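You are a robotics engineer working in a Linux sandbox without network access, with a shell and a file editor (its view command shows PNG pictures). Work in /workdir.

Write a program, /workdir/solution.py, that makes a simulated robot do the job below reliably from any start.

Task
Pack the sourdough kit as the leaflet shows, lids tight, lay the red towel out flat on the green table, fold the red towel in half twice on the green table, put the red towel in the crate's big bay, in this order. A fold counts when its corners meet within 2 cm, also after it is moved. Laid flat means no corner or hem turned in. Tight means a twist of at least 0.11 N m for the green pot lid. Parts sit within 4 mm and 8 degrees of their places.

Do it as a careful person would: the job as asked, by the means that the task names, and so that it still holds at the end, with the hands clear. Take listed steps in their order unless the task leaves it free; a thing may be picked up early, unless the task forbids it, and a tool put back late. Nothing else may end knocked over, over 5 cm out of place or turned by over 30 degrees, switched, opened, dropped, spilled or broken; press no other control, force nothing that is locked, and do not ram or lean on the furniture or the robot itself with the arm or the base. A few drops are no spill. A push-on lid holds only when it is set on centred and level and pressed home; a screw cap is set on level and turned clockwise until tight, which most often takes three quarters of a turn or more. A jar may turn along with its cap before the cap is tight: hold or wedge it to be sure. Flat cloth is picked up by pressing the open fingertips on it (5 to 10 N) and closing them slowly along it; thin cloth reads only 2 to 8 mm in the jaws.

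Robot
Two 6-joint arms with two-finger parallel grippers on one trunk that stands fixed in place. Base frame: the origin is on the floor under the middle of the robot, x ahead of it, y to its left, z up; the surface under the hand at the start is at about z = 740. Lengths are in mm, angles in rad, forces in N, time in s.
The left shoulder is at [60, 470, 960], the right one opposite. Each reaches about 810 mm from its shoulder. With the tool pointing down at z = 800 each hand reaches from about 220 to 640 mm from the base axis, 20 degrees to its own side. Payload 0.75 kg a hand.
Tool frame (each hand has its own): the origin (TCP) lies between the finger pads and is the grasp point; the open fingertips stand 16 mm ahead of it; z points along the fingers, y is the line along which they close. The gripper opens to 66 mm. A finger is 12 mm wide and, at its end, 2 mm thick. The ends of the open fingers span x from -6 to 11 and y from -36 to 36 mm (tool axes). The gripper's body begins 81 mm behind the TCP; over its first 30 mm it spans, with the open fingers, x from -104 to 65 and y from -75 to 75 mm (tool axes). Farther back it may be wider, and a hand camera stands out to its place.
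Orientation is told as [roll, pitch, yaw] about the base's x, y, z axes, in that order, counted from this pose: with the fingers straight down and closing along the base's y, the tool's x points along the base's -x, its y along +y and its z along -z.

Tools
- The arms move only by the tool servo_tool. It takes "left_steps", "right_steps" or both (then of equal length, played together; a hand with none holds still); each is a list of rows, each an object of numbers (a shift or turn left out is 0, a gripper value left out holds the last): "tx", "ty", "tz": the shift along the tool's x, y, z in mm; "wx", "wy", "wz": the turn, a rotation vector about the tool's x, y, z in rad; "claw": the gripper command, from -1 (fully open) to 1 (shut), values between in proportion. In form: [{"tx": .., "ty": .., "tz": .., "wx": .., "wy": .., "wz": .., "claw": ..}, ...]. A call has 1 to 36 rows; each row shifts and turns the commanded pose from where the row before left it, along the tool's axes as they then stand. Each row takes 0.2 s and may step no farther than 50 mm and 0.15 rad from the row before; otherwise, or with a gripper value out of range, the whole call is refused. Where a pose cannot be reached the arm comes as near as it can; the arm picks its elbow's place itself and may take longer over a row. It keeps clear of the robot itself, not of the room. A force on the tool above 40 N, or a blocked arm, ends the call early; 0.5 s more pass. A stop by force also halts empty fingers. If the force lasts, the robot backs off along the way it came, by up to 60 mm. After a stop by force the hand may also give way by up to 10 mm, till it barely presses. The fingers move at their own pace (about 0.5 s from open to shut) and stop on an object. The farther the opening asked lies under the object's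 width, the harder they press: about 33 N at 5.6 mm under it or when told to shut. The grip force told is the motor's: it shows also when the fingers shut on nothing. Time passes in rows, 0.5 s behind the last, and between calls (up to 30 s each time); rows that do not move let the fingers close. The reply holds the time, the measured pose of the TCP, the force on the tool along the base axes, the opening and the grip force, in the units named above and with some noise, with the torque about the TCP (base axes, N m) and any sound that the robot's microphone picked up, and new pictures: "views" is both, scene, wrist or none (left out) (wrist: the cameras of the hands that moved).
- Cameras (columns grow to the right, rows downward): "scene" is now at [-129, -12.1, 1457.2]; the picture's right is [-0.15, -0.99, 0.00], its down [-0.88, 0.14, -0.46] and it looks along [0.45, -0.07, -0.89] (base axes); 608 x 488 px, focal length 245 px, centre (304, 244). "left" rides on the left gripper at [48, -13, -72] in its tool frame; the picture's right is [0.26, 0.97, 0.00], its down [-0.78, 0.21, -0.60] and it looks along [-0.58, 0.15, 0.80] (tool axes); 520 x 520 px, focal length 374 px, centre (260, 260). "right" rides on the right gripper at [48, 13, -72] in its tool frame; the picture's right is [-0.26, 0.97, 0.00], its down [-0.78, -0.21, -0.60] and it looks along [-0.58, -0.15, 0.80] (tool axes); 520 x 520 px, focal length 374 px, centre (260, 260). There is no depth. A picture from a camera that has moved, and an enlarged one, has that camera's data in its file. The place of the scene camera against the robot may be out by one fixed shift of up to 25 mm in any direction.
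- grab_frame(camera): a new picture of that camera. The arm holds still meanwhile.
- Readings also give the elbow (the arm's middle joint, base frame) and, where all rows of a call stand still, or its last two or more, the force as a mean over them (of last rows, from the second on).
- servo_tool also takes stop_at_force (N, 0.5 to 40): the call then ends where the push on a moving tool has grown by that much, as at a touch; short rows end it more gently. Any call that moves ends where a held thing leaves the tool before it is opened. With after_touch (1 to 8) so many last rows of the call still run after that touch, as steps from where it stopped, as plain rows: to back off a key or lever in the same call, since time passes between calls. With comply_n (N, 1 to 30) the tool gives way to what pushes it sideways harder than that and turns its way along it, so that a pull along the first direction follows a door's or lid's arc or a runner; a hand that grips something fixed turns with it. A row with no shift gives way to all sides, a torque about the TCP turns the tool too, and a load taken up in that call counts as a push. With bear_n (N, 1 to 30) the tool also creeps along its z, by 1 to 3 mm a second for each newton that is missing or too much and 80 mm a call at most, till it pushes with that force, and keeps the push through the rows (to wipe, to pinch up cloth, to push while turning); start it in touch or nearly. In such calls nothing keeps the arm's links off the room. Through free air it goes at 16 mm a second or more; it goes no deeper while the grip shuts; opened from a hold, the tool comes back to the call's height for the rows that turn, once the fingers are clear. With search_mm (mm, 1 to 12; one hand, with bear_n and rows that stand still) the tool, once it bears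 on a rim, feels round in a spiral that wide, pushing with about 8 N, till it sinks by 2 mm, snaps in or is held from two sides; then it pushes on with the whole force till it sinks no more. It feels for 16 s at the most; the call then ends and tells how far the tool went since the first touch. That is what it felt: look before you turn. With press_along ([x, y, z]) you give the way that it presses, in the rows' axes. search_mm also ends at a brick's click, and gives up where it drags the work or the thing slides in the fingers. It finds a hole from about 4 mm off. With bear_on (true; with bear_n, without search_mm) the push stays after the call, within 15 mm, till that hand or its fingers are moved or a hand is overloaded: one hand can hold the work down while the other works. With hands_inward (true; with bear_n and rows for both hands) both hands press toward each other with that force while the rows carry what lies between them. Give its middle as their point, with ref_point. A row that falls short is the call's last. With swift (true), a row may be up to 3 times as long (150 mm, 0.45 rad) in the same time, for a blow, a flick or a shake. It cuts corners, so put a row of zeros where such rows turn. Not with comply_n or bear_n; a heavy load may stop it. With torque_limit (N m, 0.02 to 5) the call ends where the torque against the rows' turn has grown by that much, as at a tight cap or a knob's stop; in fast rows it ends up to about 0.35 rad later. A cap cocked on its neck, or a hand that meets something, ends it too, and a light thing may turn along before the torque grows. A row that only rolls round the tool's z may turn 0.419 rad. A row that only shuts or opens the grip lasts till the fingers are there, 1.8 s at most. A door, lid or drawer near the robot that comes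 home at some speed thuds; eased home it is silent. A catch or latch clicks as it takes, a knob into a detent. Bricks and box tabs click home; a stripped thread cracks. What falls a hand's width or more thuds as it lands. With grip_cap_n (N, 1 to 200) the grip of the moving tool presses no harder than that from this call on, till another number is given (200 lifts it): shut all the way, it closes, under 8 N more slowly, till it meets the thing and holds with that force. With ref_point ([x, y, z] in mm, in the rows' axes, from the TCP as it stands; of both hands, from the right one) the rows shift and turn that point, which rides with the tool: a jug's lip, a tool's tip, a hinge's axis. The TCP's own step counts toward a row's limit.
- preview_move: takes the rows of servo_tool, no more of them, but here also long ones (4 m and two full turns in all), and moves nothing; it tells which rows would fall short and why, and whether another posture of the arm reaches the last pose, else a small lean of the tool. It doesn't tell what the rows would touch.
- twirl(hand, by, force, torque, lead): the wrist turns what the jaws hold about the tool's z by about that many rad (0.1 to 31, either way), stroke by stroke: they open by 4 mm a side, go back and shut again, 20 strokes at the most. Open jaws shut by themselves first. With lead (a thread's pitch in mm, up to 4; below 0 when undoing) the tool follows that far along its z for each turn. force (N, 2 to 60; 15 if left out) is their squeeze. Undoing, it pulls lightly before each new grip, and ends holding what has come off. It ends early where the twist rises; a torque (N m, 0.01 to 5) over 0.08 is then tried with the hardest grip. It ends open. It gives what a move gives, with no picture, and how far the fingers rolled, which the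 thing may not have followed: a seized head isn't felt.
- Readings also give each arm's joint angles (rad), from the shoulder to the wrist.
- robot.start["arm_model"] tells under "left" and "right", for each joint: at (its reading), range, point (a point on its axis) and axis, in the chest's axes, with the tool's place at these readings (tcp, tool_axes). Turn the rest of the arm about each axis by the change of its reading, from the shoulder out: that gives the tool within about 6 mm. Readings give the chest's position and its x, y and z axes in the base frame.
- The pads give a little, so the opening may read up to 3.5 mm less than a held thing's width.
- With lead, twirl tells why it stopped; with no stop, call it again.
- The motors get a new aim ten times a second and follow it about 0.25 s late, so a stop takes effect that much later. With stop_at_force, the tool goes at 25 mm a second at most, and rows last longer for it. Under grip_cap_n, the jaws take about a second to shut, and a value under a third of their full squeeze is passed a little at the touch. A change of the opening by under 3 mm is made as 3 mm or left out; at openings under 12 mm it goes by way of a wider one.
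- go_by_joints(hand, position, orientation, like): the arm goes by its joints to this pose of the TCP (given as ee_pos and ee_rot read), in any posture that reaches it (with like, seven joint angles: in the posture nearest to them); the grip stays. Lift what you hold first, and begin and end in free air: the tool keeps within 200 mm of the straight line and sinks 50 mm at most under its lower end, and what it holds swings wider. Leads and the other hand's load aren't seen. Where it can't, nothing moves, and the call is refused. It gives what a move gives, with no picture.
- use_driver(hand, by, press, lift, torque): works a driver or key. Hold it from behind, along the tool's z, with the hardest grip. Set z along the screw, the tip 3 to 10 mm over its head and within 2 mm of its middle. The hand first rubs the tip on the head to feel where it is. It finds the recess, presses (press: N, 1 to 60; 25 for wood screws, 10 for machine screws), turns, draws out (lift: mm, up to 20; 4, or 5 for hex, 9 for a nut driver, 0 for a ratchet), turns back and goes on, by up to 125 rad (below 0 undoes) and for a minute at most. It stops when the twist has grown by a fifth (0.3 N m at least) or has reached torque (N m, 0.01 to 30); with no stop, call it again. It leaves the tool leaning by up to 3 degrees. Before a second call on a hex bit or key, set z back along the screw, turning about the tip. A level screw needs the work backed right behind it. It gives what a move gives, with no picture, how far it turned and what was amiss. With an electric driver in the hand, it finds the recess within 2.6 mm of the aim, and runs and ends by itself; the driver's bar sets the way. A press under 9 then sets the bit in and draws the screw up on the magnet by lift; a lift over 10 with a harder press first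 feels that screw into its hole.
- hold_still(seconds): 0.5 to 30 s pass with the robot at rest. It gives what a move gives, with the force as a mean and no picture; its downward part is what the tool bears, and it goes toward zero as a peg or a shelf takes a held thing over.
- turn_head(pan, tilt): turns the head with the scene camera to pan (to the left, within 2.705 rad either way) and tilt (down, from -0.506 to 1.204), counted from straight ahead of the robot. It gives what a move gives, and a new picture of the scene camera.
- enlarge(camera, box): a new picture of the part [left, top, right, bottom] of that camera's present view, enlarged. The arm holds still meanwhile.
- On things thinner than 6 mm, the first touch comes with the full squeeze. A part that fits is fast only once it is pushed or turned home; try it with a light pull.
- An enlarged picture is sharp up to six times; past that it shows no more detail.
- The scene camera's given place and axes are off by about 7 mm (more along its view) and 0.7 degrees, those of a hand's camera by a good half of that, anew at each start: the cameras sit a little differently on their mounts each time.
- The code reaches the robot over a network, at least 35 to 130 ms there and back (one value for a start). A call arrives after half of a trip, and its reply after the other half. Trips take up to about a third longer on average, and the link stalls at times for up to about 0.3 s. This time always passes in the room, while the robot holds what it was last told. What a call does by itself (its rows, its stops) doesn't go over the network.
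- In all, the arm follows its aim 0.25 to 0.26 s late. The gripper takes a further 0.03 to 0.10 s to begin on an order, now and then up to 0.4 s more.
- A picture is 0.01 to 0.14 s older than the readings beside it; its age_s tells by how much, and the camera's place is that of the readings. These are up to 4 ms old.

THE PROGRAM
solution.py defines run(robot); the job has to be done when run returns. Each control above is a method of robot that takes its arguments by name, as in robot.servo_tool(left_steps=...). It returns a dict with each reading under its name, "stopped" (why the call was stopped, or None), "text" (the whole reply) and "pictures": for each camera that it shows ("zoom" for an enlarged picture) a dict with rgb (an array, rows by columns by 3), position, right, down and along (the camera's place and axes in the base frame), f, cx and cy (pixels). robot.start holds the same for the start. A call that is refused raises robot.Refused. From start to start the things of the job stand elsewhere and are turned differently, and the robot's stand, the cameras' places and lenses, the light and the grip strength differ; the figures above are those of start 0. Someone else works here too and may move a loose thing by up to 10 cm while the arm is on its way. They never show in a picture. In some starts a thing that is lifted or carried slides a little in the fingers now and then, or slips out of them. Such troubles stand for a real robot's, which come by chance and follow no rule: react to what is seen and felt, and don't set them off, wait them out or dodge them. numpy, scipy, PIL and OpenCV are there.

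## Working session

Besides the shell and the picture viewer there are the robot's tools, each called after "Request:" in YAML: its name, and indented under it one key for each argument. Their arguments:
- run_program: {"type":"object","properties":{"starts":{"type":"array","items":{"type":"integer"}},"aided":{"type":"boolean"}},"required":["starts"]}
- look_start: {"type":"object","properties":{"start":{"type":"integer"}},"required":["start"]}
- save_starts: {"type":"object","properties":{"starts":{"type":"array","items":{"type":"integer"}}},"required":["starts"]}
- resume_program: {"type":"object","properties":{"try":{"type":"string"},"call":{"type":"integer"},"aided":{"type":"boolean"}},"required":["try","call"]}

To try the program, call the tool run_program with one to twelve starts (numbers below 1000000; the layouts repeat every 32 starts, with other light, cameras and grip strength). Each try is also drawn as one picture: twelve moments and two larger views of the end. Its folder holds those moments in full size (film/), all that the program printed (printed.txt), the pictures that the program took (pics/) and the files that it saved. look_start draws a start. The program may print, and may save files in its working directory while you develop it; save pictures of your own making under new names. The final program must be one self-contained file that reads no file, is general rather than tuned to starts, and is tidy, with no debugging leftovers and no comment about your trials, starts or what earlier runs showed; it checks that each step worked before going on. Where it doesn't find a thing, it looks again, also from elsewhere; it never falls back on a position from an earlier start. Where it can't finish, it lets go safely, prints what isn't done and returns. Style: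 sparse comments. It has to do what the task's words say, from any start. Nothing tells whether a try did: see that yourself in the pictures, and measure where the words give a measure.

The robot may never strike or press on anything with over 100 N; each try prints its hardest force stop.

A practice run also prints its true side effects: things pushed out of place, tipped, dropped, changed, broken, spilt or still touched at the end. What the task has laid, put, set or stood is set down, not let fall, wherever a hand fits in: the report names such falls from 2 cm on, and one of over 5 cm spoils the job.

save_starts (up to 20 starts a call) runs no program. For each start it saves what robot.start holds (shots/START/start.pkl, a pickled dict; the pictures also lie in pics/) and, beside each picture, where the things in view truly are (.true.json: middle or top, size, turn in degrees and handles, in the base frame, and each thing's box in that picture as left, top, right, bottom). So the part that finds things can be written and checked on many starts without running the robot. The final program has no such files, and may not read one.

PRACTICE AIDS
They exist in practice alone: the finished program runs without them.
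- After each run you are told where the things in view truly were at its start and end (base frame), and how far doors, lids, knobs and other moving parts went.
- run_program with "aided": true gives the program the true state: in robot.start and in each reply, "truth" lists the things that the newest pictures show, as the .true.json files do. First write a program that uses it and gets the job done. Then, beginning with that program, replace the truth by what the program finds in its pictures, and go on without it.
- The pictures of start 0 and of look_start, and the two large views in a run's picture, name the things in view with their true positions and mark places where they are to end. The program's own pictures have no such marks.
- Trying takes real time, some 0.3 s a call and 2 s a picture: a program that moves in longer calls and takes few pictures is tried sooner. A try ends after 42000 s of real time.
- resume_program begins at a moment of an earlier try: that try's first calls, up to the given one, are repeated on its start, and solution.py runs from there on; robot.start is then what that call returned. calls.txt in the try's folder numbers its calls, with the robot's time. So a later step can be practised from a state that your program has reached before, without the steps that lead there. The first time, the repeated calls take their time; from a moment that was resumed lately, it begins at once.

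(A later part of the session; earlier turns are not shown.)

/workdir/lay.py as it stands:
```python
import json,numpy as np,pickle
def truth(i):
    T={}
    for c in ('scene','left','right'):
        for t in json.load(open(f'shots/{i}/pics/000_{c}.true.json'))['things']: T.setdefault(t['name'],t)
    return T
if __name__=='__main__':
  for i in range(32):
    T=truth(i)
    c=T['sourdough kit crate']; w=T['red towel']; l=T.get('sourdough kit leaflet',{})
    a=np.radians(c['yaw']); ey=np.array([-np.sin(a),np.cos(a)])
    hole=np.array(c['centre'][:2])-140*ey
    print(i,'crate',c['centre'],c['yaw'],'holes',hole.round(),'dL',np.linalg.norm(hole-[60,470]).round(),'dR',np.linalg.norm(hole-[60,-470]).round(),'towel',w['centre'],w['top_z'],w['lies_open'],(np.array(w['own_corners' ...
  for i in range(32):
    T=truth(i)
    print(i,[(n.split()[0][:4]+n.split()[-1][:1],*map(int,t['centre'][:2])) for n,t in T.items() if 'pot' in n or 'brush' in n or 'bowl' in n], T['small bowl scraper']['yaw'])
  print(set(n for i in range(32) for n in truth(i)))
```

```bash
cd /workdir && cat src/20_view.py src/50_scene.py
```

```text
# ---------------------------------------------------------------- pictures

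# Each tint is a stretch in the plane of log(R/G) and log(B/G), with a tolerance.
TINTS = {
    'table': ((-.22, -.13), (-.29, -.19), .10),
    'green': ((-.60, -.28), (-1.2, -.48), .19),
    'yellow': ((.17, -.72), (.32, -1.9), .20),
    'blue': ((-.36, .24), (-.8, .55), .20),
    'purple': ((.22, .22), (.65, .65), .16),
    'red': ((.66, -.13), (1.7, -.3), .24),
    'wood': ((.12, -.24), (.30, -.60), .11),
    'grey': ((.01, -.07), (-.01, .06), .10),
}


class View:
    """A picture and the pose T of its camera."""

    def __init__(self, rgb, T, f, centre):
        self.T, self.f, self.centre = T, f, np.asarray(centre) - 0.5
        self.rgb = cv2.GaussianBlur(np.asarray(rgb, np.float32), (0, 0), 0.8)
        self.size = np.array(self.rgb.shape[1::-1])
        self.clear = np.ones(self.rgb.shape[:2], np.float32)
        logs = np.log(self.rgb + 6)
        self.chroma = logs[..., ::2] - logs[..., 1:2]
        usual = np.float32([-.255, -.155])
        table = self.chroma[::4, ::4].reshape(-1, 2)
        table = table[norm(table - usual, axis=1) < .16]
        if len(table) > 200:
            self.chroma -= np.median(table, 0) - usual
        self.maps = {}

    @property
    def eye(self):
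        return self.T[:3, 3]

    def tint(self, name):
        if name not in self.maps:
            if name == 'white':
                self.maps[name] = self.tint('grey') * np.clip(self.rgb[..., 1] / 40 - 2, 0, 1)
            else:
                a, b, tolerance = map(np.float32, TINTS[name])
                along = np.clip((self.chroma - a) @ (b - a) / ((b - a) @ (b - a)), 0, 1)
                off = norm(self.chroma - a - along[..., None] * (b - a), axis=2)
                self.maps[name] = np.clip(2 - 1.5 * off / tolerance, 0, 1)
        return self.maps[name]

    def project(self, points):
        d = (np.asarray(points) - self.eye) @ self.T[:3, :3]
        return d[..., :2] / np.maximum(d[..., 2:], 1) * self.f + self.centre

    def onto(self, pixels, z):
        d = (np.asarray(pixels) - self.centre) / self.f @ self.T[:3, :2].T + self.T[:3, 2]
        return self.eye + d * (z - self.eye[2]) / d[..., 2:]

    def sees(self, points):
        return sample(self.clear, self.project(points)) > 0.99


def sample(image, pixels):
    grid = np.asarray(pixels, np.float32)
    if not grid.size:
        return np.zeros(grid.shape[:-1] + image.shape[2:])
    values = cv2.remap(image, grid.reshape(-1, grid.shape[-2], 2), None, cv2.INTER_LINEAR)
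    return values.reshape(grid.shape[:-1] + image.shape[2:])


def camera_pose(picture):
    axes = np.array([picture['right'], picture['down'], picture['along']], float).T
    return pose(picture['position'], Rotation.from_matrix(axes).as_matrix())


def blobs(mask, least):
    """The connected patches of a mask, largest first."""
    count, labels, stats, _ = cv2.connectedComponentsWithStats(np.uint8(mask))
    order = sorted(range(1, count), key=lambda k: -stats[k, 4])
    return [labels == k for k in order if stats[k, 4] >= least]


# ---------------------------------------------------------------- shapes

def drum(radius, low, high):
    return np.array([-radius, -radius, low]), np.array([radius, radius, high]), True


def block(low, high):
    return np.array(low, float), np.array(high, float), False


def line(a, b, out, step):
    """Edge samples: each a point, the edge's direction and the way out of the coloured side."""
    a, b = np.array(a, float), np.array(b, float)
    count = int(np.clip(norm(b - a) / step, 1, 120))
    points = a + (np.arange(count)[:, None] + 0.5) / count * (b - a)
    return np.stack(np.broadcast_arrays(points, unit(b - a), out), 1)


def ring(centre, radius, step, outward=1.0, rise=0.0):
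    angles = np.linspace(0, 2 * np.pi, int(2 * np.pi * radius / step) + 6, endpoint=False)
    radial = np.c_[np.cos(angles), np.sin(angles), 0 * angles]
    return np.stack([centre + radius * radial, np.cross(Z, radial), outward * radial + rise * Z], 1)


def drum_outline(low, high, eye, step):
    radius, edges = high[0], []
    for z, side in ((low[2], -1), (high[2], 1)):
        rim = ring(z * Z, radius, step, 0.7, 0.7 * side)
        wall_shows = rim[:, 0, :2] @ eye[:2] > radius ** 2
        edges.append(rim[wall_shows != (side * (eye[2] - z) > 0)])
    if norm(eye[:2]) > radius:
        for side in (-1, 1):
            out = heading(bearing(eye) + side * np.arccos(radius / norm(eye[:2])))
            edges.append(line(radius * out + low[2] * Z, radius * out + high[2] * Z, out, step))
    return edges


def block_outline(low, high, eye, step):
    faces = [(k, side, bound[k]) for k in range(3) for side, bound in ((-1, low), (1, high))]
    edges = []
    for i, si, ci in faces:
        for j, sj, cj in faces:
            if i != j and si * (eye[i] - ci) > 0 >= sj * (eye[j] - cj):
                a, b, out = low.copy(), high.copy(), np.zeros(3)
                a[[i, j]] = b[[i, j]] = ci, cj
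                out[[i, j]] = 0.7 * si, 0.7 * sj
                edges.append(line(a, b, out, step))
    return edges


class Thing:
    """A rigid thing made of drums and blocks; T is the pose of the middle of its foot."""

    def __init__(self, name, tint, solids, rims=(), seat=None):
        self.name, self.tint, self.solids, self.rims, self.seat = name, tint, solids, rims, seat
        self.radius = max(high[0] for _, high, _ in solids)
        self.width = 2 * max(high[1] for _, high, _ in solids)
        self.height = max(high[2] for _, high, _ in solids)
        self.T = None

    @property
    def foot(self):
        return self.T[:3, 3]

    @property
    def middle(self):
        return carry(self.T, self.height / 2 * Z)

    def corners(self):
        """For each solid, points that span it, in the thing's own frame."""
        for low, high, is_round in self.solids:
            plan = (ring(0 * Z, high[0], 12)[:, 0, :2] if is_round else
                    [(x, y) for x in np.linspace(low[0], high[0], 5) for y in (low[1], high[1])])
            yield np.array([[x, y, z] for x, y in plan for z in (low[2], high[2])])

    def cast(self, eye, points):
        """Where the rays from the eye first meet the thing; 1 is at the points."""
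        back = inverse(self.T)
        o = carry(back, eye)
        d = carry(back, points) - o + 1e-9
        first = np.full(len(d), np.inf)
        for low, high, is_round in self.solids:
            a, b = (low - o) / d, (high - o) / d
            near, far = np.minimum(a, b).max(1), np.maximum(a, b).min(1)
            if is_round:
                A, B = (d[:, :2] ** 2).sum(1), d[:, :2] @ o[:2]
                root = np.sqrt(np.maximum(B * B - A * (o[:2] @ o[:2] - high[0] ** 2), 0))
                near, far = np.maximum(near, (-B - root) / A), np.minimum(far, (root - B) / A)
            first = np.where((0 < near) & (near < far), np.minimum(first, near), first)
        return first

    def contour(self, eye, step):
        return np.vstack([edge for low, high, is_round in self.solids
                          for edge in (drum_outline if is_round else block_outline)(low, high, eye, step)])

    def markings(self, step):
        return [ring(np.array(centre, float), radius, step, -1.0) for centre, radius in self.rims]

    def outline(self, view):
        step = 4 * norm(view.eye - self.middle) / view.f
        contour = self.contour(carry(inverse(self.T), view.eye), step)
        edges = np.vstack([contour] + self.markings(step)) @ self.T[:3, :3].T
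        edges[:, 0] += self.foot
        meets = self.cast(view.eye, edges[:, 0] + 0.8 * edges[:, 2])
        return edges[np.where(np.arange(len(edges)) < len(contour), np.isinf(meets), meets > 0.999)]


class Crate(Thing):
    DECK, FLOOR = 23.0, 5.0
    HOLES = ((-78, -161, 27.3), (0, -161, 24.85), (78, -161, 22.4), (78, -95, 19.9), (-82, -95, 20.4))
    SLOT = np.array([0, -93.0, 0])
    BAY = np.array([0, 62.0, FLOOR])

    def __init__(self):
        solids = [block((-126, -195, 0), (126, -65, self.DECK)), block((-126, 190, 0), (126, 195, 36)),
                  block((-126, -65, 0), (-121, 195, 36)), block((121, -65, 0), (126, 195, 36))]
        super().__init__('crate', 'wood', solids, [((x, y, self.DECK), r) for x, y, r in self.HOLES])

    def contour(self, eye, step):
        edges = super().contour(eye, step)
        inside = (np.abs(edges[:, 0, :2]) < (125, 194)).all(1)
        edges[inside, 0, 2] = np.maximum(edges[inside, 0, 2], self.FLOOR)
        return edges

    def markings(self, step):
        slot = self.SLOT + self.DECK * Z
        sides = [line(slot + side * across - along, slot + side * across + along, -side * unit(across), step)
                 for across, along in ((3.05 * Y, 40 * X), (41.3 * X, 2 * Y)) for side in (-1, 1)]
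        return super().markings(step) + sides


class Table(Thing):
    def __init__(self):
        super().__init__('table', 'table', [block((-350, -600, -25), (350, 600, 0))])

    def contour(self, eye, step):
        edges = super().contour(eye, step)
        return edges[edges[:, 0, 2] > -0.1]


class Fingers(Thing):
    """The two wedges of a gripper, in its tool frame."""

    def __init__(self, opening):
        super().__init__('fingers', 'grey', [drum(1, 0, 1)])
        self.opening, self.T = opening, pose()

    def hulls(self, view, length):
        for side in (-1, 1):
            corners = np.array([[x, side * (self.opening / 2 + y), 15.7 - d] for d in (0, length)
                                for x in (8.4 + .196 * d, -1.6 - .353 * d) for y in (.095 * d, 1.65 + .445 * d)])
            yield corners[cv2.convexHull(np.float32(view.project(corners)), returnPoints=False)[:, 0]]

    def outline(self, view):
        edges = np.vstack([line(a, b, unit(np.cross(b - a, a - view.eye)), 0.8)
                           for hull in self.hulls(view, 30) for a, b in zip(hull, np.roll(hull, -1, 0))])
        return edges[edges[:, 0, 2] > -6]

    def mask(self, view):
        for hull in self.hulls(view, 75):
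            corners = np.int32(view.project(hull))
            cv2.fillConvexPoly(view.clear, corners, 0.0)
            cv2.polylines(view.clear, [corners], True, 0.0, 5)


# ---------------------------------------------------------------- fitting shapes to pictures

def trace(view, thing, others=()):
    """The thing's visible edge points, their pixels and their outward normals in the picture."""
    edges = thing.outline(view)
    edges = edges[view.sees(edges[:, 0])]
    for other in others:
        if other is not thing:
            behind = np.inf if other.tint == thing.tint else 1.0
            edges = edges[(other.cast(view.eye, edges[:, 0] + 1.5 * edges[:, 2] + 1.5 * Z) >= behind)
                          & (other.cast(view.eye, edges[:, 0] - edges[:, 2] + 1.5 * Z) >= 1.0)]
    pixels = view.project(edges[:, 0])
    normals = unit(view.project(edges[:, 0] + edges[:, 1]) - pixels)[:, ::-1] * (1, -1)
    outward = ((view.project(edges[:, 0] + edges[:, 2]) - pixels) * normals).sum(1)
    return edges[:, 0], pixels, normals * np.sign(outward)[:, None]


def probe(view, tint, pixels, normals, reach):
    """How far out along each normal the picture's edge lies, and how distinct it is (0 to 1)."""
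    steps = np.arange(-reach - 3.5, reach + 3.6, 0.5)
    grid = pixels[:, None] + steps[:, None] * normals[:, None]
    beside = normals[:, None, ::-1] * (1.2, -1.2)
    rgb = (sample(view.rgb, grid + beside) + sample(view.rgb, grid - beside)) / 2
    member, clear = sample(view.tint(tint), grid), sample(view.clear, grid) > 0.99
    change = (rgb[:, 4:-8] - rgb[:, 8:-4]) / (rgb.mean((1, 2), keepdims=True) + 20)
    contrast = norm(change, axis=2)
    fitting = np.maximum(member[:, :-12] - member[:, 12:], 0)
    if tint in ('wood', 'white'):
        fitting = np.maximum(fitting, member[:, :-12] * np.minimum(change[..., 0] * 8, 1))
    fitting *= clear[:, :-12] & clear[:, 12:]
    before, middle, after = contrast[:, :-2], contrast[:, 1:-1], contrast[:, 2:]
    fitting = fitting[:, 1:-1] * (middle >= np.maximum(before, after))
    offsets = steps[7:-7] + (after - before) / np.maximum(8 * middle - 4 * before - 4 * after, 1e-3)
    best = np.arange(len(pixels)), (middle * fitting * np.exp(-0.5 * (steps[7:-7] / reach) ** 2)).argmax(1)
    return np.clip(offsets[best], -reach, reach), fitting[best]


def match(view, traces, reach, width=3):
    """The shift of the traced outlines, within reach pixels, that best agrees with the tints."""
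    span = np.arange(-(reach // width), reach // width + 1) * width
    shifts = np.stack(np.meshgrid(span, span), -1).reshape(-1, 1, 2)
    score, count = np.zeros(len(shifts)), 8
    for tint, (_, pixels, normals) in traces:
        if len(pixels):
            some = slice(None, None, 1 + len(pixels) // 120)
            at, out = pixels[some] + shifts, width * normals[some]
            inside, outside = sample(view.tint(tint), at - out), sample(view.tint(tint), at + out)
            if tint == 'wood':
                darker = sample(view.rgb, at + out)[..., 0] / (sample(view.rgb, at - out)[..., 0] + 1)
                outside = outside * np.clip(5 * darker - 3.7, 0, 1)
            score += (inside * (1 - outside) * sample(view.clear, at + out)).sum(1)
            count += at.shape[1]
    best = score.argmax()
    return score[best] / count, shifts[best, 0]


def aim(view, things, others, reach, rolls=(0,)):
    """Turns the camera so that the outlines of the things roughly cover them."""
    start, options = view.T, []
    for roll in rolls:
        view.T = start @ pose(R=spin(roll * DEG * Z))
        score, shift = match(view, [(thing.tint, trace(view, thing, others)) for thing in things], reach, 4)
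        options.append((score, view.T @ pose(R=spin(np.array([shift[1], -shift[0], 0]) * 0.85 / view.f))))
    view.T = max(options, key=lambda option: option[0])[1]


def align(view, loose, others=(), camera=spread(0, 0, 0, 0, 0, 0), reaches=(6, 4, 2.5, 2), start=None):
    """Moves the camera and the loose things ({thing: covariance}) till their edges meet the picture's.

    Returns the share of each thing's outline that was found, and the camera's new covariance."""
    bodies = [view] + list(loose)
    origins = [view.T if start is None else start] + [thing.T for thing in loose]
    prior = np.zeros((6 * len(bodies),) * 2)
    for k, covariance in enumerate([camera] + list(loose.values())):
        prior[6 * k:6 * k + 6, 6 * k:6 * k + 6] = np.linalg.inv(covariance)
    found, normal = dict.fromkeys(loose, 0.0), prior
    for reach in reaches:
        slopes, offsets, strengths = [], [], []
        for k, thing in enumerate(loose, 1):
            points, pixels, normals = trace(view, thing, others)
            if len(points) < 4:
                continue
            offset, strength = probe(view, thing.tint, pixels, normals, reach)
            found[thing] = ((strength > 0.3) & (np.abs(offset) < 1.5)).sum() / (len(points) + 8)
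            depth = (points - view.eye) @ view.T[:3, 2]
            pull = np.c_[view.f * normals, -((pixels - view.centre) * normals).sum(1)] / depth[:, None]
            pull = pull @ view.T[:3, :3].T
            slope = np.zeros((len(points), len(prior)))
            slope[:, :6] = -np.c_[pull, np.cross(points - view.eye, pull)]
            slope[:, 6 * k:6 * k + 6] = np.c_[pull, np.cross(points - thing.foot, pull)]
            slopes.append(slope)
            offsets.append(offset)
            strengths.append(strength * (strength > 0.2))
        if not slopes:
            break
        slope, offset, strength = np.vstack(slopes), np.concatenate(offsets), np.concatenate(strengths)
        gone = np.concatenate([gap(origin, body.T) for origin, body in zip(origins, bodies)])
        step = np.zeros(len(prior))
        for scale in (1, 0.5, 0.35, 0.3):
            weight = strength / (1 + ((offset - slope @ step) / (scale * reach)) ** 2) ** 2
            normal = slope.T @ (weight[:, None] * slope) + prior
            step = np.linalg.solve(normal, slope.T @ (weight * offset) - prior @ gone)
        for body, twist in zip(bodies, step.reshape(-1, 6)):
            body.T = nudged(body.T, twist)
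    return found, np.linalg.inv(normal)[:6, :6]
# ---------------------------------------------------------------- what is on the table

POTS = (('green', 52, 62), ('yellow', 47, 56), ('purple', 42, 50), ('blue', 37, 44))
CELL = 4.0
GRID = np.stack(np.meshgrid(np.arange(140, 1080, CELL), np.arange(-920, 800, CELL), TABLE, indexing='ij'), -1)[:, :, 0]
STILL = spread(.4, .4, 0, 0, 0, .1)
LOOSE = spread(12, 12, 0, 0, 0, 8)


def disk(radius):
    return cv2.getStructuringElement(cv2.MORPH_ELLIPSE, (2 * radius + 1,) * 2)


def morph(mask, operation, radius):
    return cv2.morphologyEx(np.uint8(mask), operation, disk(radius)) > 0


def cells(points):
    return np.clip(np.rint((points[..., :2] - GRID[0, 0, :2]) / CELL), 0, np.array(GRID.shape[:2]) - 1).astype(np.int32)


def footprint(points):
    hull = cv2.convexHull(cells(points)[:, ::-1].copy())
    return cv2.fillConvexPoly(np.zeros(GRID.shape[:2], np.float32), hull, 1.0)


class Scene:
    """The things on the table, as last seen."""

    def __init__(self, rig):
        self.rig = rig
        self.table, self.crate = Table(), Crate()
        self.pots, self.lids = [], []
        for (tint, width, height), (x, y, _) in zip(POTS, Crate.HOLES):
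            r = width / 2
            self.pots.append(Thing(tint + ' pot', tint, [drum(r - .15, .8, height - 13.6), drum(r - 2.6, 20, height - .5)],
                                   [((0, 0, height), r - 4.4)], pose([x, y, Crate.FLOOR])))
            self.lids.append(Thing(tint + ' lid', tint, [drum(r + .85, 0, 14.5)],
                                   seat=pose([x, y, Crate.FLOOR + height - 11])))
        self.brush = Thing('brush', 'wood', [drum(18.3, .4, 22), drum(19, 22, 31.5), drum(12.5, 42, 53.5)],
                           seat=pose([*Crate.HOLES[4][:2], Crate.FLOOR]))
        self.scraper = Thing('scraper', 'white', [block((-40, -2, 0), (40, 2, 60))],
                             seat=pose(Crate.SLOT + Crate.FLOOR * Z))
        self.rest = Thing('scraper rest', 'wood', [block((-40, -20, 0), (40, 20, 6)), block((-36, -7, 6), (36, 7, 18))])
        self.parts = [self.scraper, self.brush] + self.pots + self.lids
        self.packed = []
        self.towel = self.leaflet = None

    @property
    def known(self):
        return [thing for thing in [self.crate, self.rest] + self.parts if thing.T is not None]

    def on_table(self, points, margin=0.0):
        return (np.abs(carry(inverse(self.table.T), points)[..., :2]) < self.table.solids[0][1][:2] - margin).all(-1)

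    def overview(self):
        low, high, _ = self.table.solids[0]
        corners = [[x, y, z] for x, z in ((low[0] - 15, 0), (high[0], 45)) for y in (low[1] - 20, high[1] + 20)]
        return self.rig.overview(carry(self.table.T, corners), 1080)

    def find_table(self):
        """Finds the table and the crate, and from their edges the scene camera's true pose."""
        self.rig.face(0.0, 0.85)
        head = self.rig.head
        patches = blobs(morph(sample(head.tint('table'), head.project(GRID)) > 0.5, cv2.MORPH_OPEN, 3), 10000)
        if not patches:
            raise Trouble('the green table is not in view')
        low, high = np.percentile(GRID[patches[0]], (0.5, 99.5), axis=0)
        self.table.T = standing([high[0] - 345, (low[1] + high[1]) / 2])
        view = self.overview()
        doubt, free = spread(1, 1, 20, 1.5, 1.5, 1.5), spread(80, 80, 0, 0, 0, 0)
        align(view, {self.table: free}, (), doubt, (40, 30, 20, 10, 6, 3), head.T)
        self.find_crate(view)
        align(view, {self.table: free, self.crate: LOOSE}, [self.crate], doubt, (4, 2, 2), head.T)
        head.T = view.T
        return view

    def best_place(self, view, thing, guesses, reach=24):
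        """Tries the guessed poses and leaves the thing at the best; returns how well it fits there."""
        options = []
        others = self.known
        for thing.T in guesses:
            score, shift = match(view, [(thing.tint, trace(view, thing, others))], reach)
            middle = thing.middle
            options.append((score, shifted(thing.T, view.onto(view.project(middle) + shift, middle[2]) - middle)))
        fits = []
        for score, thing.T in sorted(options, key=lambda option: -option[0])[:3]:
            found = align(view, {thing: LOOSE}, others)[0][thing]
            fits.append(((score + found) / 2, thing.T))
        score, thing.T = max(fits, key=lambda fit: fit[0], default=(0, None))
        return score

    def find_crate(self, view):
        warm = (np.abs(view.chroma - np.float32([.28, -.42])) < (.21, .32)).all(2).astype(np.float32)
        plan = (sample(warm, view.project(GRID + 18 * Z)) > 0.5) & self.on_table(GRID)
        guesses = []
        for patch in blobs(morph(ndimage.binary_fill_holes(plan), cv2.MORPH_OPEN, 4), 2000)[:1]:
            centre, (a, b), angle = cv2.minAreaRect(np.float32(GRID[patch][:, :2]))
            guesses = [standing(centre, (angle + 90 * (a > b) + half + more) * DEG)
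                       for half in (0, 180) for more in (-4, -2, 0, 2, 4)]
        if self.crate.T is not None:
            guesses.append(self.crate.T)
        if self.best_place(view, self.crate, guesses) < 0.35:
            raise Trouble('the crate is not in view')
        self.follow_crate()

    def follow_crate(self):
        for part in self.packed:
            part.T = self.crate.T @ part.seat

    def find_part(self, view, part):
        marked = morph(view.tint(part.tint) > 0.5, cv2.MORPH_OPEN, 1)
        stats, centres = cv2.connectedComponentsWithStats(np.uint8(marked))[2:]
        z = TABLE + 6 * (part is self.scraper)
        spots = view.onto(centres[(stats[:, 4] > 120) & (stats[:, 4] < 15000)], z + part.height / 2)
        yaws = np.arange(0, 180, 15) * DEG if part is self.scraper else (0,)
        part.T = None
        score = self.best_place(view, part, [standing(spot, yaw, z) for spot in spots[self.on_table(spots)] for yaw in yaws])
        log('  find', part.name, round(score, 2))  #DBG
        if score < 0.35:
            part.T = None

    def find_clutter(self, view):
        """Estimates the heights of the towel and of the leaflet, which leans away from its foot."""
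        inside = self.on_table(GRID, 12)
        self.towel = np.zeros(GRID.shape[:2], np.float32)
        red = (sample(view.tint('red'), view.project(GRID + 12 * Z)) > 0.5) & inside
        for patch in blobs(morph(red, cv2.MORPH_CLOSE, 4), 300):
            self.towel[patch] = np.minimum(15 + 1.5 * CELL * ndimage.distance_transform_edt(patch), 60)[patch]
        self.leaflet = np.zeros_like(self.towel)
        white = (sample(view.tint('white'), view.project(GRID)) > 0.5) & inside
        for patch in blobs(morph(morph(white, cv2.MORPH_CLOSE, 1), cv2.MORPH_OPEN, 2), 1200):
            behind = np.cumsum(footprint(GRID[patch]), axis=0) * CELL
            self.leaflet = np.maximum(self.leaflet, np.minimum(2.8 * behind, 280), dtype=np.float32)

    def survey(self):
        """Looks at the whole table with the arms out of the way."""
        self.rig.park()
        if self.table.T is None:
            view = self.find_table()
        else:
            view = self.overview()
            self.find_crate(view)
        wanted = [part for part in self.pots + [self.scraper, self.brush] + self.lids
                  if part not in self.packed and all(arm.load is not part for arm in self.rig.arms)]
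        for part in wanted:
            part.T = None
        for part in wanted:
            self.find_part(view, part)
            if part is self.scraper and part.T is not None:
                self.rest.T = shifted(part.T, -6 * Z)
        align(view, {thing: LOOSE for thing in self.known if thing in wanted + [self.rest]}, self.known)
        self.find_clutter(view)
        show('survey', view, self.known + [self.table], self.known)  #DBG
        return view

    def sight(self, arm, target=None):
        """Looks through the hand's camera: places what it holds and the target, and learns the arm's errors.

        Returns the share of each thing's outline that was seen."""
        view = arm.picture()
        held = self.check_hold(arm, view) if arm.load not in (None, self.scraper) else 0
        expected, slopes = arm.camera_model()
        doubt = slopes @ arm.doubt @ slopes.T + spread(.3, .3, .3, .08, .08, .08)
        others = self.known
        marks = [thing for thing in others if all(a.load is not thing for a in self.rig.arms)]
        view.T, reaches = expected, (6, 4, 2.5, 2)
        if np.trace(doubt[3:, 3:]) > (0.8 * DEG) ** 2 or np.trace(doubt[:3, :3]) > 4 ** 2:
            aim(view, marks, others, 88, range(-9, 10, 3))
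            aim(view, marks, others, 16, range(-2, 3))
            reaches = (20, 14, 10, 8) + reaches
        elif target is not None:
            self.best_place(view, target, [target.T], 30)
        loose = {thing: LOOSE if thing is target else spread(1.5, 1.5, 1, 1, 1, .1) if thing in self.packed else STILL
                 for thing in marks}
        found, left = align(view, {**loose, self.table: spread(.4, .4, .3, 0, 0, .03)}, others, doubt, reaches, expected)
        change = gap(expected, view.T)
        if max(found.values()) > 0.6 and change @ np.linalg.solve(doubt, change) < 40:
            gain = arm.doubt @ slopes.T @ np.linalg.inv(doubt)
            arm.errors += gain @ change
            arm.doubt -= gain @ (doubt - left) @ gain.T
            arm.doubt[6:9, 6:9] += 0.02 * np.eye(3)
        log('  sight', arm.side, tw(change), 'chi %.1f' % (change @ np.linalg.solve(doubt, change)), 'held %.2f' % held, {t.name: round(float(f), 1) for t, f in found.items() if f > 0 or t is target})  #DBG
        if arm.load:
            arm.load.T, found[arm.load] = arm.tool @ arm.hold, held
        if target is not None:
            seen = arm.tool @ arm.mount @ inverse(view.T) @ target.T
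            target.T = shifted(target.T, (seen[:3, 3] - target.foot) * (1, 1, 0))
        show(arm.side, view, others + [self.table], others)  #DBG
        self.follow_crate()
        return found

    def check_hold(self, arm, view):
        part = arm.load
        part.T = arm.hold
        found = align(view, {part: spread(4, 1.5, 4, 2, 6, 1)}, reaches=(14, 9, 6, 4, 2.5))[0][part]
        log('  hold', part.name, tw(gap(arm.hold, part.T)))  #DBG
        if found > 0.35:
            arm.hold = part.T
        part.T = arm.tool @ arm.hold
        return found

    def check_blade(self, arm):
        """Finds from the scene camera how the scraper sits in the fingers."""
        part = arm.load
        part.T = arm.tool @ arm.hold
        view = self.rig.overview(part.middle + [[-20, -20, -20], [20, 20, 20]], 1400)
        axes = np.kron(np.eye(2), part.T[:3, :3])
        found = align(view, {part: axes @ spread(6, .3, 6, .1, 8, .1) @ axes.T}, reaches=(20, 14, 9, 6, 4, 2.5))[0][part]
        log('  blade', '%.2f' % found, tw(gap(arm.hold, inverse(arm.tool) @ part.T)))  #DBG
        show('blade', view, [part])  #DBG
        if found > 0.35:
            arm.hold = inverse(arm.tool) @ part.T
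        part.T = arm.tool @ arm.hold
        truth(part)  #DBG

    def calibrate(self):
        """Shows each hand's camera the things on its side from several poses."""
        parts = np.mean([part.foot for part in self.parts if part.T is not None], 0)
        marks = {self.rig.left: parts, self.rig.right: carry(self.crate.T, -80 * Y)}
        for turn, lean, back, z in ((0, 0, 150, 1010), (-60, 0, 120, 930), (0, 28, 190, 920), (60, 0, 120, 930)):
            goals = {}
            for arm, mark in marks.items():
                yaw = arm.radial(mark) + turn * DEG
                spot = (mark - back * heading(yaw) - arm.shoulder)[:2]
                spot = arm.shoulder[:2] + unit(spot) * np.clip(norm(spot), 240 + 3 * lean, 430)
                goals[arm] = pose([*spot, z], downward(bearing(mark[:2] - spot + 40 * heading(yaw)[:2]), lean * DEG))
            self.rig.go(goals, rest=2)
            for arm in marks:
                self.sight(arm)
```

```bash
cd /workdir && cat dev/dbg.py dev/lib.py dev/x1.py dev/t13.py build.py; ls shots shots/0 shots/0/pics; cat shots/0/pics/*scene.true.json
```

```text
def draw(view, things, others=(), scale=1):
    I = cv2.resize(np.uint8(view.rgb[..., ::-1] * (0.6 + 0.4 * view.clear[..., None])), None, fx=scale, fy=scale, interpolation=cv2.INTER_CUBIC)
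    for t in things:
        if t.T is None: continue
        P, u, n = trace(view, t, others)
        if len(P) < 2: continue
        o, s = probe(view, t.tint, u, n, 2)
        for a, oo, ss in zip(u, o, s):
            cv2.circle(I, tuple(int(x) for x in ((a + .5) * scale - .5) * 16), 14, (255, 255, 0) if ss > .3 and abs(oo) < 1.5 else (0, 0, 255), -1, cv2.LINE_AA, 4)
    return I


import sys as _sys, pickle as _pickle, time as _time, os as _os
np.set_printoptions(precision=1, suppress=True, linewidth=220)
DBG = {'n': 0, 'truth': {}, 't': 0, 'out': None, 'log': None, 'offline': False, 't0': _time.time()}
TRUE_NAMES = {'crate': 'sourdough kit crate', 'green pot': 'starter pot', 'yellow pot': 'flour pot', 'purple pot': 'seed pot', 'blue pot': 'salt pot', 'brush': 'round flour brush',
              'scraper': 'small bowl scraper', 'green lid': 'green pot lid', 'yellow lid': 'yellow pot lid', 'purple lid': 'purple pot lid', 'blue lid': 'blue pot lid'}
def tw(g): return g * [1, 1, 1, 1 / DEG, 1 / DEG, 1 / DEG]
def log(*a):
    if DBG['offline']: return print(*a)
    if DBG['out'] is None: DBG['out'] = open('out.txt', 'w', buffering=1)
    print(f"{DBG['n']} {DBG['t']:.0f}s", *a, file=DBG['out'])
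def record(name, k, r):
    DBG['n'] += 1; DBG['t'] = r.get('time_s', DBG['t'])
    for t in r.get('truth') or []: DBG['truth'][t['name']] = t
    if DBG['offline']: return
    if DBG['log'] is None: DBG['log'] = open('log.pkl', 'wb')
    _pickle.dump((name, k, {a: b for a, b in r.items() if a != 'pictures'}, _time.time() - DBG['t0']), DBG['log']); DBG['log'].flush()
    odd = {a: b for a, b in r.items() if not a.startswith(('left_', 'right_', 'chest', 'head')) and 'joints allow' not in a and 'times; it has' not in a and a != 'taken' and a not in ('pictures', 'text', 'truth', 'time_s') and b is not None}
    if odd: log('  !', name, odd)
def show(tag, view, things=(), others=()):
    if not DBG['offline']: cv2.imwrite(f"d{DBG['n']:04d}_{tag}.jpg", draw(view, things, others))
def truth(thing):
    t = DBG['truth'].get(TRUE_NAMES.get(thing.name, thing.name))
    if t and thing.T is not None:
        log('  TRUE', thing.name, t['centre'], 'tilt', t['tilt'], 'yaw', t['yaw'], 'est-true', thing.middle - t['centre'] - DBG.get('gauge', 0), 'tilt %.1f' % (tilt(thing.T) / DEG), 'yaw %.1f' % (bearing(thing.T[:3, 0]) / DEG), {k: v for k, v in t.items() if k not in ('name', 'centre', 'size', 'yaw', 'tilt', 'foot_top_z')})
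def gauge(scene):
    t = DBG['truth'].get('green table')
    if t: DBG['gauge'] = scene.table.foot - t['top']; log('gauge', DBG['gauge'])
def seated(packer, part):
    t = DBG['truth'].get(TRUE_NAMES.get(part.name, part.name)); c = DBG['truth'].get('sourdough kit crate')
    if t and c:
        C = standing(c['centre'], bearing(packer.scene.crate.T[:3, 0]))
        log('  SEAT', part.name, np.array(t['centre']) - carry(C @ part.seat, part.height / 2 * Z), 'tilt', t['tilt'], 'yaw', t['yaw'], 'z', t['foot_top_z'], 'crate', c['centre'][:2], c['yaw'], 'F', packer.rig.reply['right_ft_force'])
import sys,glob,json,pickle,time
sys.path.insert(0,'/workdir')
from mont import mont
for f in sorted(glob.glob('/workdir/src/*.py'))+['/workdir/dev/dbg.py']: exec(compile(open(f).read(),f,'exec'))
np.set_printoptions(precision=2,suppress=True,linewidth=200)
def pic(f):
    j=json.load(open(f[:-4]+'.json')); j['rgb']=cv2.imread(f)[:,:,::-1].copy(); return j
def vw(f):
    j=pic(f); return View(j['rgb'],camera_pose(j),j['f'],(j['cx'],j['cy']))
def tw(g): return g*[1,1,1,1/DEG,1/DEG,1/DEG]
def reading(r,h): return pose(r[h+'_ee_pos'],Rotation.from_euler('xyz',r[h+'_ee_rot']).as_matrix()@np.diag([-1.,1,-1]))
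def truthT(t):
    if 'top' in t: return standing(t['top'])
    return standing(t['centre'],t['yaw']*DEG,t['foot_top_z'][0])
DBG['offline']=True
def stream(f):
    f=open(f if f.endswith('.pkl') else f'/workdir/runs/{f}/log.pkl','rb')
    while True:
        try: yield pickle.load(f)
        except Exception: return
def run(robot):
    rig = Rig(robot); s = Scene(rig)
    s.survey(); gauge(s)
    s.calibrate()
    p = Packer(rig, s)
    for _ in range(3):
        if p.shortfall(s.crate.T) > 0:
            try: p.draw_crate()
            except Trouble as e: log('TROUBLE', e)
            s.survey(); truth(s.crate)
    for part in (s.scraper, s.pots[0], s.lids[0], s.pots[3], s.lids[3]):
        try:
            if part.T is None: raise Trouble('no ' + part.name)
            p.advance(part)
        except Trouble as e:
            log('TROUBLE', e)
            for a in rig.arms: p.release(a)
        s.survey()
exec(open('/workdir/dev/lib.py').read())
import lay
class Fake:
    def __init__(s,i): s.start=pickle.load(open(f'/workdir/shots/{i}/start.pkl','rb'))
def world(i):
    rig=Rig(Fake(i)); s=Scene(rig); T=lay.truth(i)
    s.table.T=standing(T['green table']['top'])
    for t in [s.crate,s.rest]+s.parts:
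        n=TRUE_NAMES.get(t.name,t.name)
        if n in T: t.T=truthT(T[n])
    c=np.array(T['red towel']['centre'])
    s.towel=np.float32(np.clip((135-norm((GRID-c)[...,:2],axis=2))*1.5,0,45)); s.towel[s.towel>0]+=15
    s.leaflet=0*s.towel
    return rig,s,Packer(rig,s)
if __name__=='__main__':
  for i in range(32):
    rig,s,p=world(i); t0=time.time()
    c,T=Relief(s,s.scraper).best_pose(rig.left,s.scraper.T,holding_blade(40*DEG),26,2)
    print(i,'blade',round(c,1),None if T is None else rig.left.joints(T),'short',round(p.shortfall(s.crate.T)),end=' ')
    class Stop(Exception): pass
    def stop(*a,**k): raise Stop
    rig.right.grip=stop
    if p.shortfall(s.crate.T)>0:
        try: p.draw_crate()
        except Stop: pass
        except Trouble as e: print(e)
    else: print()
import sys,glob,re
# build.py [final] [extra files...]
args=sys.argv[1:]; final='final' in args; extra=[a for a in args if a.endswith('.py')]
out=next((a[2:] for a in args if a.startswith('o=')),'solution.py')
parts=[open(f).read().rstrip('\n') for f in sorted(glob.glob('/workdir/src/*.py'))]
s='\n\n\n'.join(parts)+'\n'
if final: s=''.join(l for l in s.splitlines(True) if '#DBG' not in l)
else: s+='\n\n'+open('/workdir/dev/dbg.py').read()+''.join('\n\n'+open(f).read() for f in extra)
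open(out,'w').write(s); compile(s,out,'exec')
shots:
0
1
10
11
12
13
14
15
16
17
18
19
2
20
21
22
23
24
25
26
27
28
29
3
30
31
4
5
6
7
8
9

shots/0:
pics
start.pkl

shots/0/pics:
000_left.json
000_left.png
000_left.true.json
000_right.json
000_right.png
000_right.true.json
000_scene.json
000_scene.png
000_scene.true.json
{"time_s": 0.0, "things": [{"name": "sourdough kit crate", "centre": [567.0, -420.0, 758.0], "size": [252.0, 390.0, 36.0], "yaw": -146.0, "tilt": 0, "foot_top_z": [740.0, 776.0], "box": [319, 106, 436, 196]}, {"name": "starter pot", "centre": [504.0, 285.0, 771.0], "size": [52.0, 52.0, 62.0], "yaw": 110.0, "tilt": 0, "foot_top_z": [740.0, 802.0], "box": [178, 166, 199, 189]}, {"name": "flour pot", "centre": [333.0, 466.0, 768.0], "size": [47.0, 47.0, 56.0], "yaw": -43.0, "tilt": 0, "foot_top_z": [740.0, 796.0], "box": [114, 216, 140, 237]}, {"name": "seed pot", "centre": [601.0, 205.0, 765.0], "size": [42.0, 42.0, 50.0], "yaw": 9.0, "tilt": 0, "foot_top_z": [740.0, 790.0], "box": [206, 148, 220, 165]}, {"name": "salt pot", "centre": [330.0, 351.0, 762.0], "size": [37.0, 37.0, 44.0], "yaw": -121.0, "tilt": 0, "foot_top_z": [740.0, 784.0], "box": [157, 216, 174, 232]}, {"name": "round flour brush", "centre": [403.0, 417.0, 768.0], "size": [38.0, 38.0, 56.0], "yaw": -93.0, "tilt": 0, "foot_top_z": [740.0, 796.0], "box": [137, 198, 156, 215]}, {"name": "small bowl scraper", "centre": [411.0, 307.0, 776.0], "size": [80.0, 4.0, 60.0], "yaw": -72.0, "tilt": 0, "foot_top_z": [746.0, 806.0], "box": [163, 189, 194, 208]}, {"name": "green pot lid", "centre": [308.0, 278.0, 747.0], "size": [54.0, 54.0, 15.0], "yaw": 84.0, "tilt": 0, "foot_top_z": [740.0, 755.0], "box": [181, 220, 200, 237]}, {"name": "yellow pot lid", "centre": [496.0, 99.0, 747.0], "size": [49.0, 49.0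, 15.0], "yaw": 173.0, "tilt": 0, "foot_top_z": [740.0, 755.0], "box": [237, 172, 251, 185]}, {"name": "purple pot lid", "centre": [533.0, 443.0, 747.0], "size": [44.0, 44.0, 15.0], "yaw": -25.0, "tilt": 0, "foot_top_z": [740.0, 755.0], "box": [139, 175, 154, 187]}, {"name": "blue pot lid", "centre": [357.0, 114.0, 747.0], "size": [39.0, 39.0, 15.0], "yaw": 46.0, "tilt": 0, "foot_top_z": [740.0, 755.0], "box": [235, 204, 247, 216]}, {"name": "red towel", "centre": [414.0, -28.0, 757.0], "corners": [[525.0, -1.0, 756.0], [348.0, 95.0, 752.0], [273.0, -49.0, 745.0], [531.0, -96.0, 743.0]], "top_z": 801.0, "own_corners": [[471.0, 8.0, 741.0], [531.0, -96.0, 743.0], [353.0, -21.0, 748.0], [348.0, 95.0, 752.0]], "lies_open": 0.26, "box": [247, 165, 310, 225]}, {"name": "green table", "top": [600.0, -70.0, 740.0], "size": [1180.0, 680.0], "yaw": -90.0}, {"name": "crate's big bay", "top": [601.0, -472.0, 745.0], "size": [236.0, 250.0], "yaw": -146.0}, {"name": "scraper rest", "centre": [411.0, 307.0, 749.0], "size": [80.0, 40.0, 18.0], "yaw": -72.0, "tilt": 0, "foot_top_z": [740.0, 758.0], "box": [172, 196, 197, 214]}]}
```

View /workdir/start0/pics/000_scene.png

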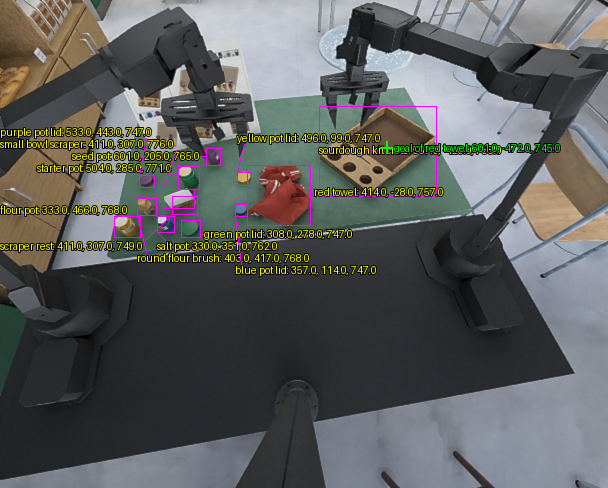

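```bash
cd /workdir && sed -i "s/s.table.T=standing(T\['green table'\]\['top'\])/s.table.T=standing(T.get('green table',{'top':[600,-70]})['top'])/" dev/t13.py && python3 dev/t13.py; python3 build.py dev/x1.py; cat lay.py
```

```text
0 blade 13.7 [-0.03  0.36  2.3  -1.3   0.68  2.36] short 0 
1 blade 13.6 [-0.76  0.47  2.05  0.78  1.05 -2.46] short 0 
2 blade 10.7 [-0.41  0.66  1.66  0.84  1.04 -2.13] short 0 
3 blade 21.0 [-0.54  0.2   2.65 -2.43  0.45  2.84] short 100 the crate cannot be drawn nearer
4 blade 13.3 [-0.59  0.51  1.97  0.76  1.08 -2.43] short 43 draw 66 [ 402.25 -309.76  777.7 ] [-59.03 -10.75   0.  ] 42.577011361110294 0
5 blade inf None short 32 draw 61 [ 588.43 -366.55  777.7 ] [42.77 42.08  0.  ] 31.78084410731242 0
6 blade 14.6 [-0.07  0.31  2.39 -1.43  0.63  2.43] short 0 
7 blade 11.6 [-0.05  0.53  1.92 -0.96  0.9   2.2 ] short 87 draw 106 [ 381.69 -524.22  777.7 ] [-96.97 -40.26   0.  ] 86.86218708762533 0
8 blade 14.5 [-0.16  0.32  2.37 -1.52  0.58  2.4 ] short 112 draw 565 [ 591.52 -534.37  777.7 ] [ -4.71 -89.88   0.  ] 112.078278090715 175.46944683717936
9 blade 13.8 [ 0.02  0.35  2.3  -1.27  0.7   2.37] short 168 draw 91 [ 379.6  -535.18  777.7 ] [-70.48 -55.97   0.  ] 167.89482829891153 0
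10 blade 15.7 [-0.65  0.4   2.21  0.57  1.11 -2.7 ] short 133 draw 438 [ 473.56 -357.93  777.7 ] [-75.49 -49.01   0.  ] 132.6734990483901 48.045331404852504
11 blade 11.2 [-0.03  0.77  1.43 -0.69  1.28  2.22] short 163 draw 758 [ 643.87 -388.2   777.7 ] [-36.35 -65.6    0.  ] 163.27392515276904 104.37889319800877
12 blade 9.7 [-0.07  0.86  1.25 -0.74  1.24  2.02] short 0 
13 blade 15.6 [-0.48  0.27  2.48 -1.52  0.61  2.51] short 100 draw 618 [ 590.26 -674.28  777.7 ] [  6.99 -13.27   0.  ] 100 100
14 blade 11.5 [-0.47  0.57  1.85  0.9   0.96 -2.2 ] short 220 draw 195 [ 463.8  -397.32  777.7 ] [ -76.06 -129.29    0.  ] 220.2679759591805 1.4511522977069262
15 blade 9.5 [-0.4   0.69  1.6  -0.91  0.92  1.96] short 129 draw 201 [ 438.72 -478.89  777.7 ] [-119.71   62.4     0.  ] 129.10653618946935 1.3647088342598863
16 blade 14.4 [-0.63  0.44  2.12  0.72  1.07 -2.54] short 43 draw 61 [ 363.54 -483.91  777.7 ] [-35.23 -48.57   0.  ] 43.23472687359515 0
17 blade 12.1 [-0.05  0.44  2.12 -1.28  0.63  2.18] short 0 
18 blade 11.6 [-0.65  0.68  1.61  0.73  1.19 -2.25] short 58 draw 161 [ 453.83 -486.65  777.7 ] [-42.65 -61.7    0.  ] 58.08772913483051 7.71319495521368
19 blade 13.8 [-0.41  0.39  2.23  1.01  0.86 -2.43] short 0 
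20 blade 12.7 [ 0.06  0.45  2.11 -1.02  0.85  2.31] short 115 draw 140 [ 401.58 -446.7   777.7 ] [-128.78  -40.49    0.  ] 115.06581717782319 0
21 blade 13.0 [-0.43  0.41  2.17 -1.09  0.8   2.33] short 54 draw 76 [ 394.35 -373.51  777.7 ] [-60.26  44.64   0.  ] 54.30086022053217 0
22 blade 12.5 [-0.59  0.41  2.17 -1.47  0.52  2.19] short 100 draw 617 [ 587.6 -707.5  777.7] [  4.08 -14.44   0.  ] 100 100
23 blade 11.3 [-0.01  0.61  1.77 -0.87  1.    2.18] short 0 
24 blade 13.3 [-0.72  0.55  1.9   0.71  1.13 -2.43] short 0 
25 blade 12.6 [ 0.12  0.61  1.78 -0.71  1.16  2.37] short 100 draw 617 [ 508.68 -130.76  777.7 ] [-0.51 14.99  0.  ] 100 100
26 blade 13.5 [-0.7   0.44  2.13  0.89  0.95 -2.42] short 0 
27 blade 11.8 [-0.09  0.69  1.61 -0.71  1.21  2.28] short 0 
28 blade 13.2 [ 0.06  0.42  2.17 -1.04  0.84  2.35] short 0 
29 blade 14.8 [-0.63  0.38  2.25  0.78  0.99 -2.57] short 100 draw 617 [ 640.08 -441.02  777.7 ] [ 10.56 -10.65   0.  ] 100 100
30 blade 14.0 [-0.04  0.35  2.3  -1.13  0.79  2.42] short 0 
31 blade inf None short 100 draw 67 [ 584.92 -507.27  777.7 ] [59.87 -3.98  0.  ] 100 0
import json,numpy as np,pickle
def truth(i):
    T={}
    for c in ('scene','left','right'):
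        for t in json.load(open(f'shots/{i}/pics/000_{c}.true.json'))['things']: T.setdefault(t['name'],t)
    return T
if __name__=='__main__':
  for i in range(32):
    T=truth(i)
    c=T['sourdough kit crate']; w=T['red towel']; l=T.get('sourdough kit leaflet',{})
    a=np.radians(c['yaw']); ey=np.array([-np.sin(a),np.cos(a)])
    hole=np.array(c['centre'][:2])-140*ey
    print(i,'crate',c['centre'],c['yaw'],'holes',hole.round(),'dL',np.linalg.norm(hole-[60,470]).round(),'dR',np.linalg.norm(hole-[60,-470]).round(),'towel',w['centre'],w['top_z'],w['lies_open'],(np.array(w['own_corners'])-w['centre'])[:,:2].tolist(),'leaf',l.get('centre'),l.get('yaw'))
  for i in range(32):
    T=truth(i)
    print(i,[(n.split()[0][:4]+n.split()[-1][:1],*map(int,t['centre'][:2])) for n,t in T.items() if 'pot' in n or 'brush' in n or 'bowl' in n], T['small bowl scraper']['yaw'])
  print(set(n for i in range(32) for n in truth(i)))
```

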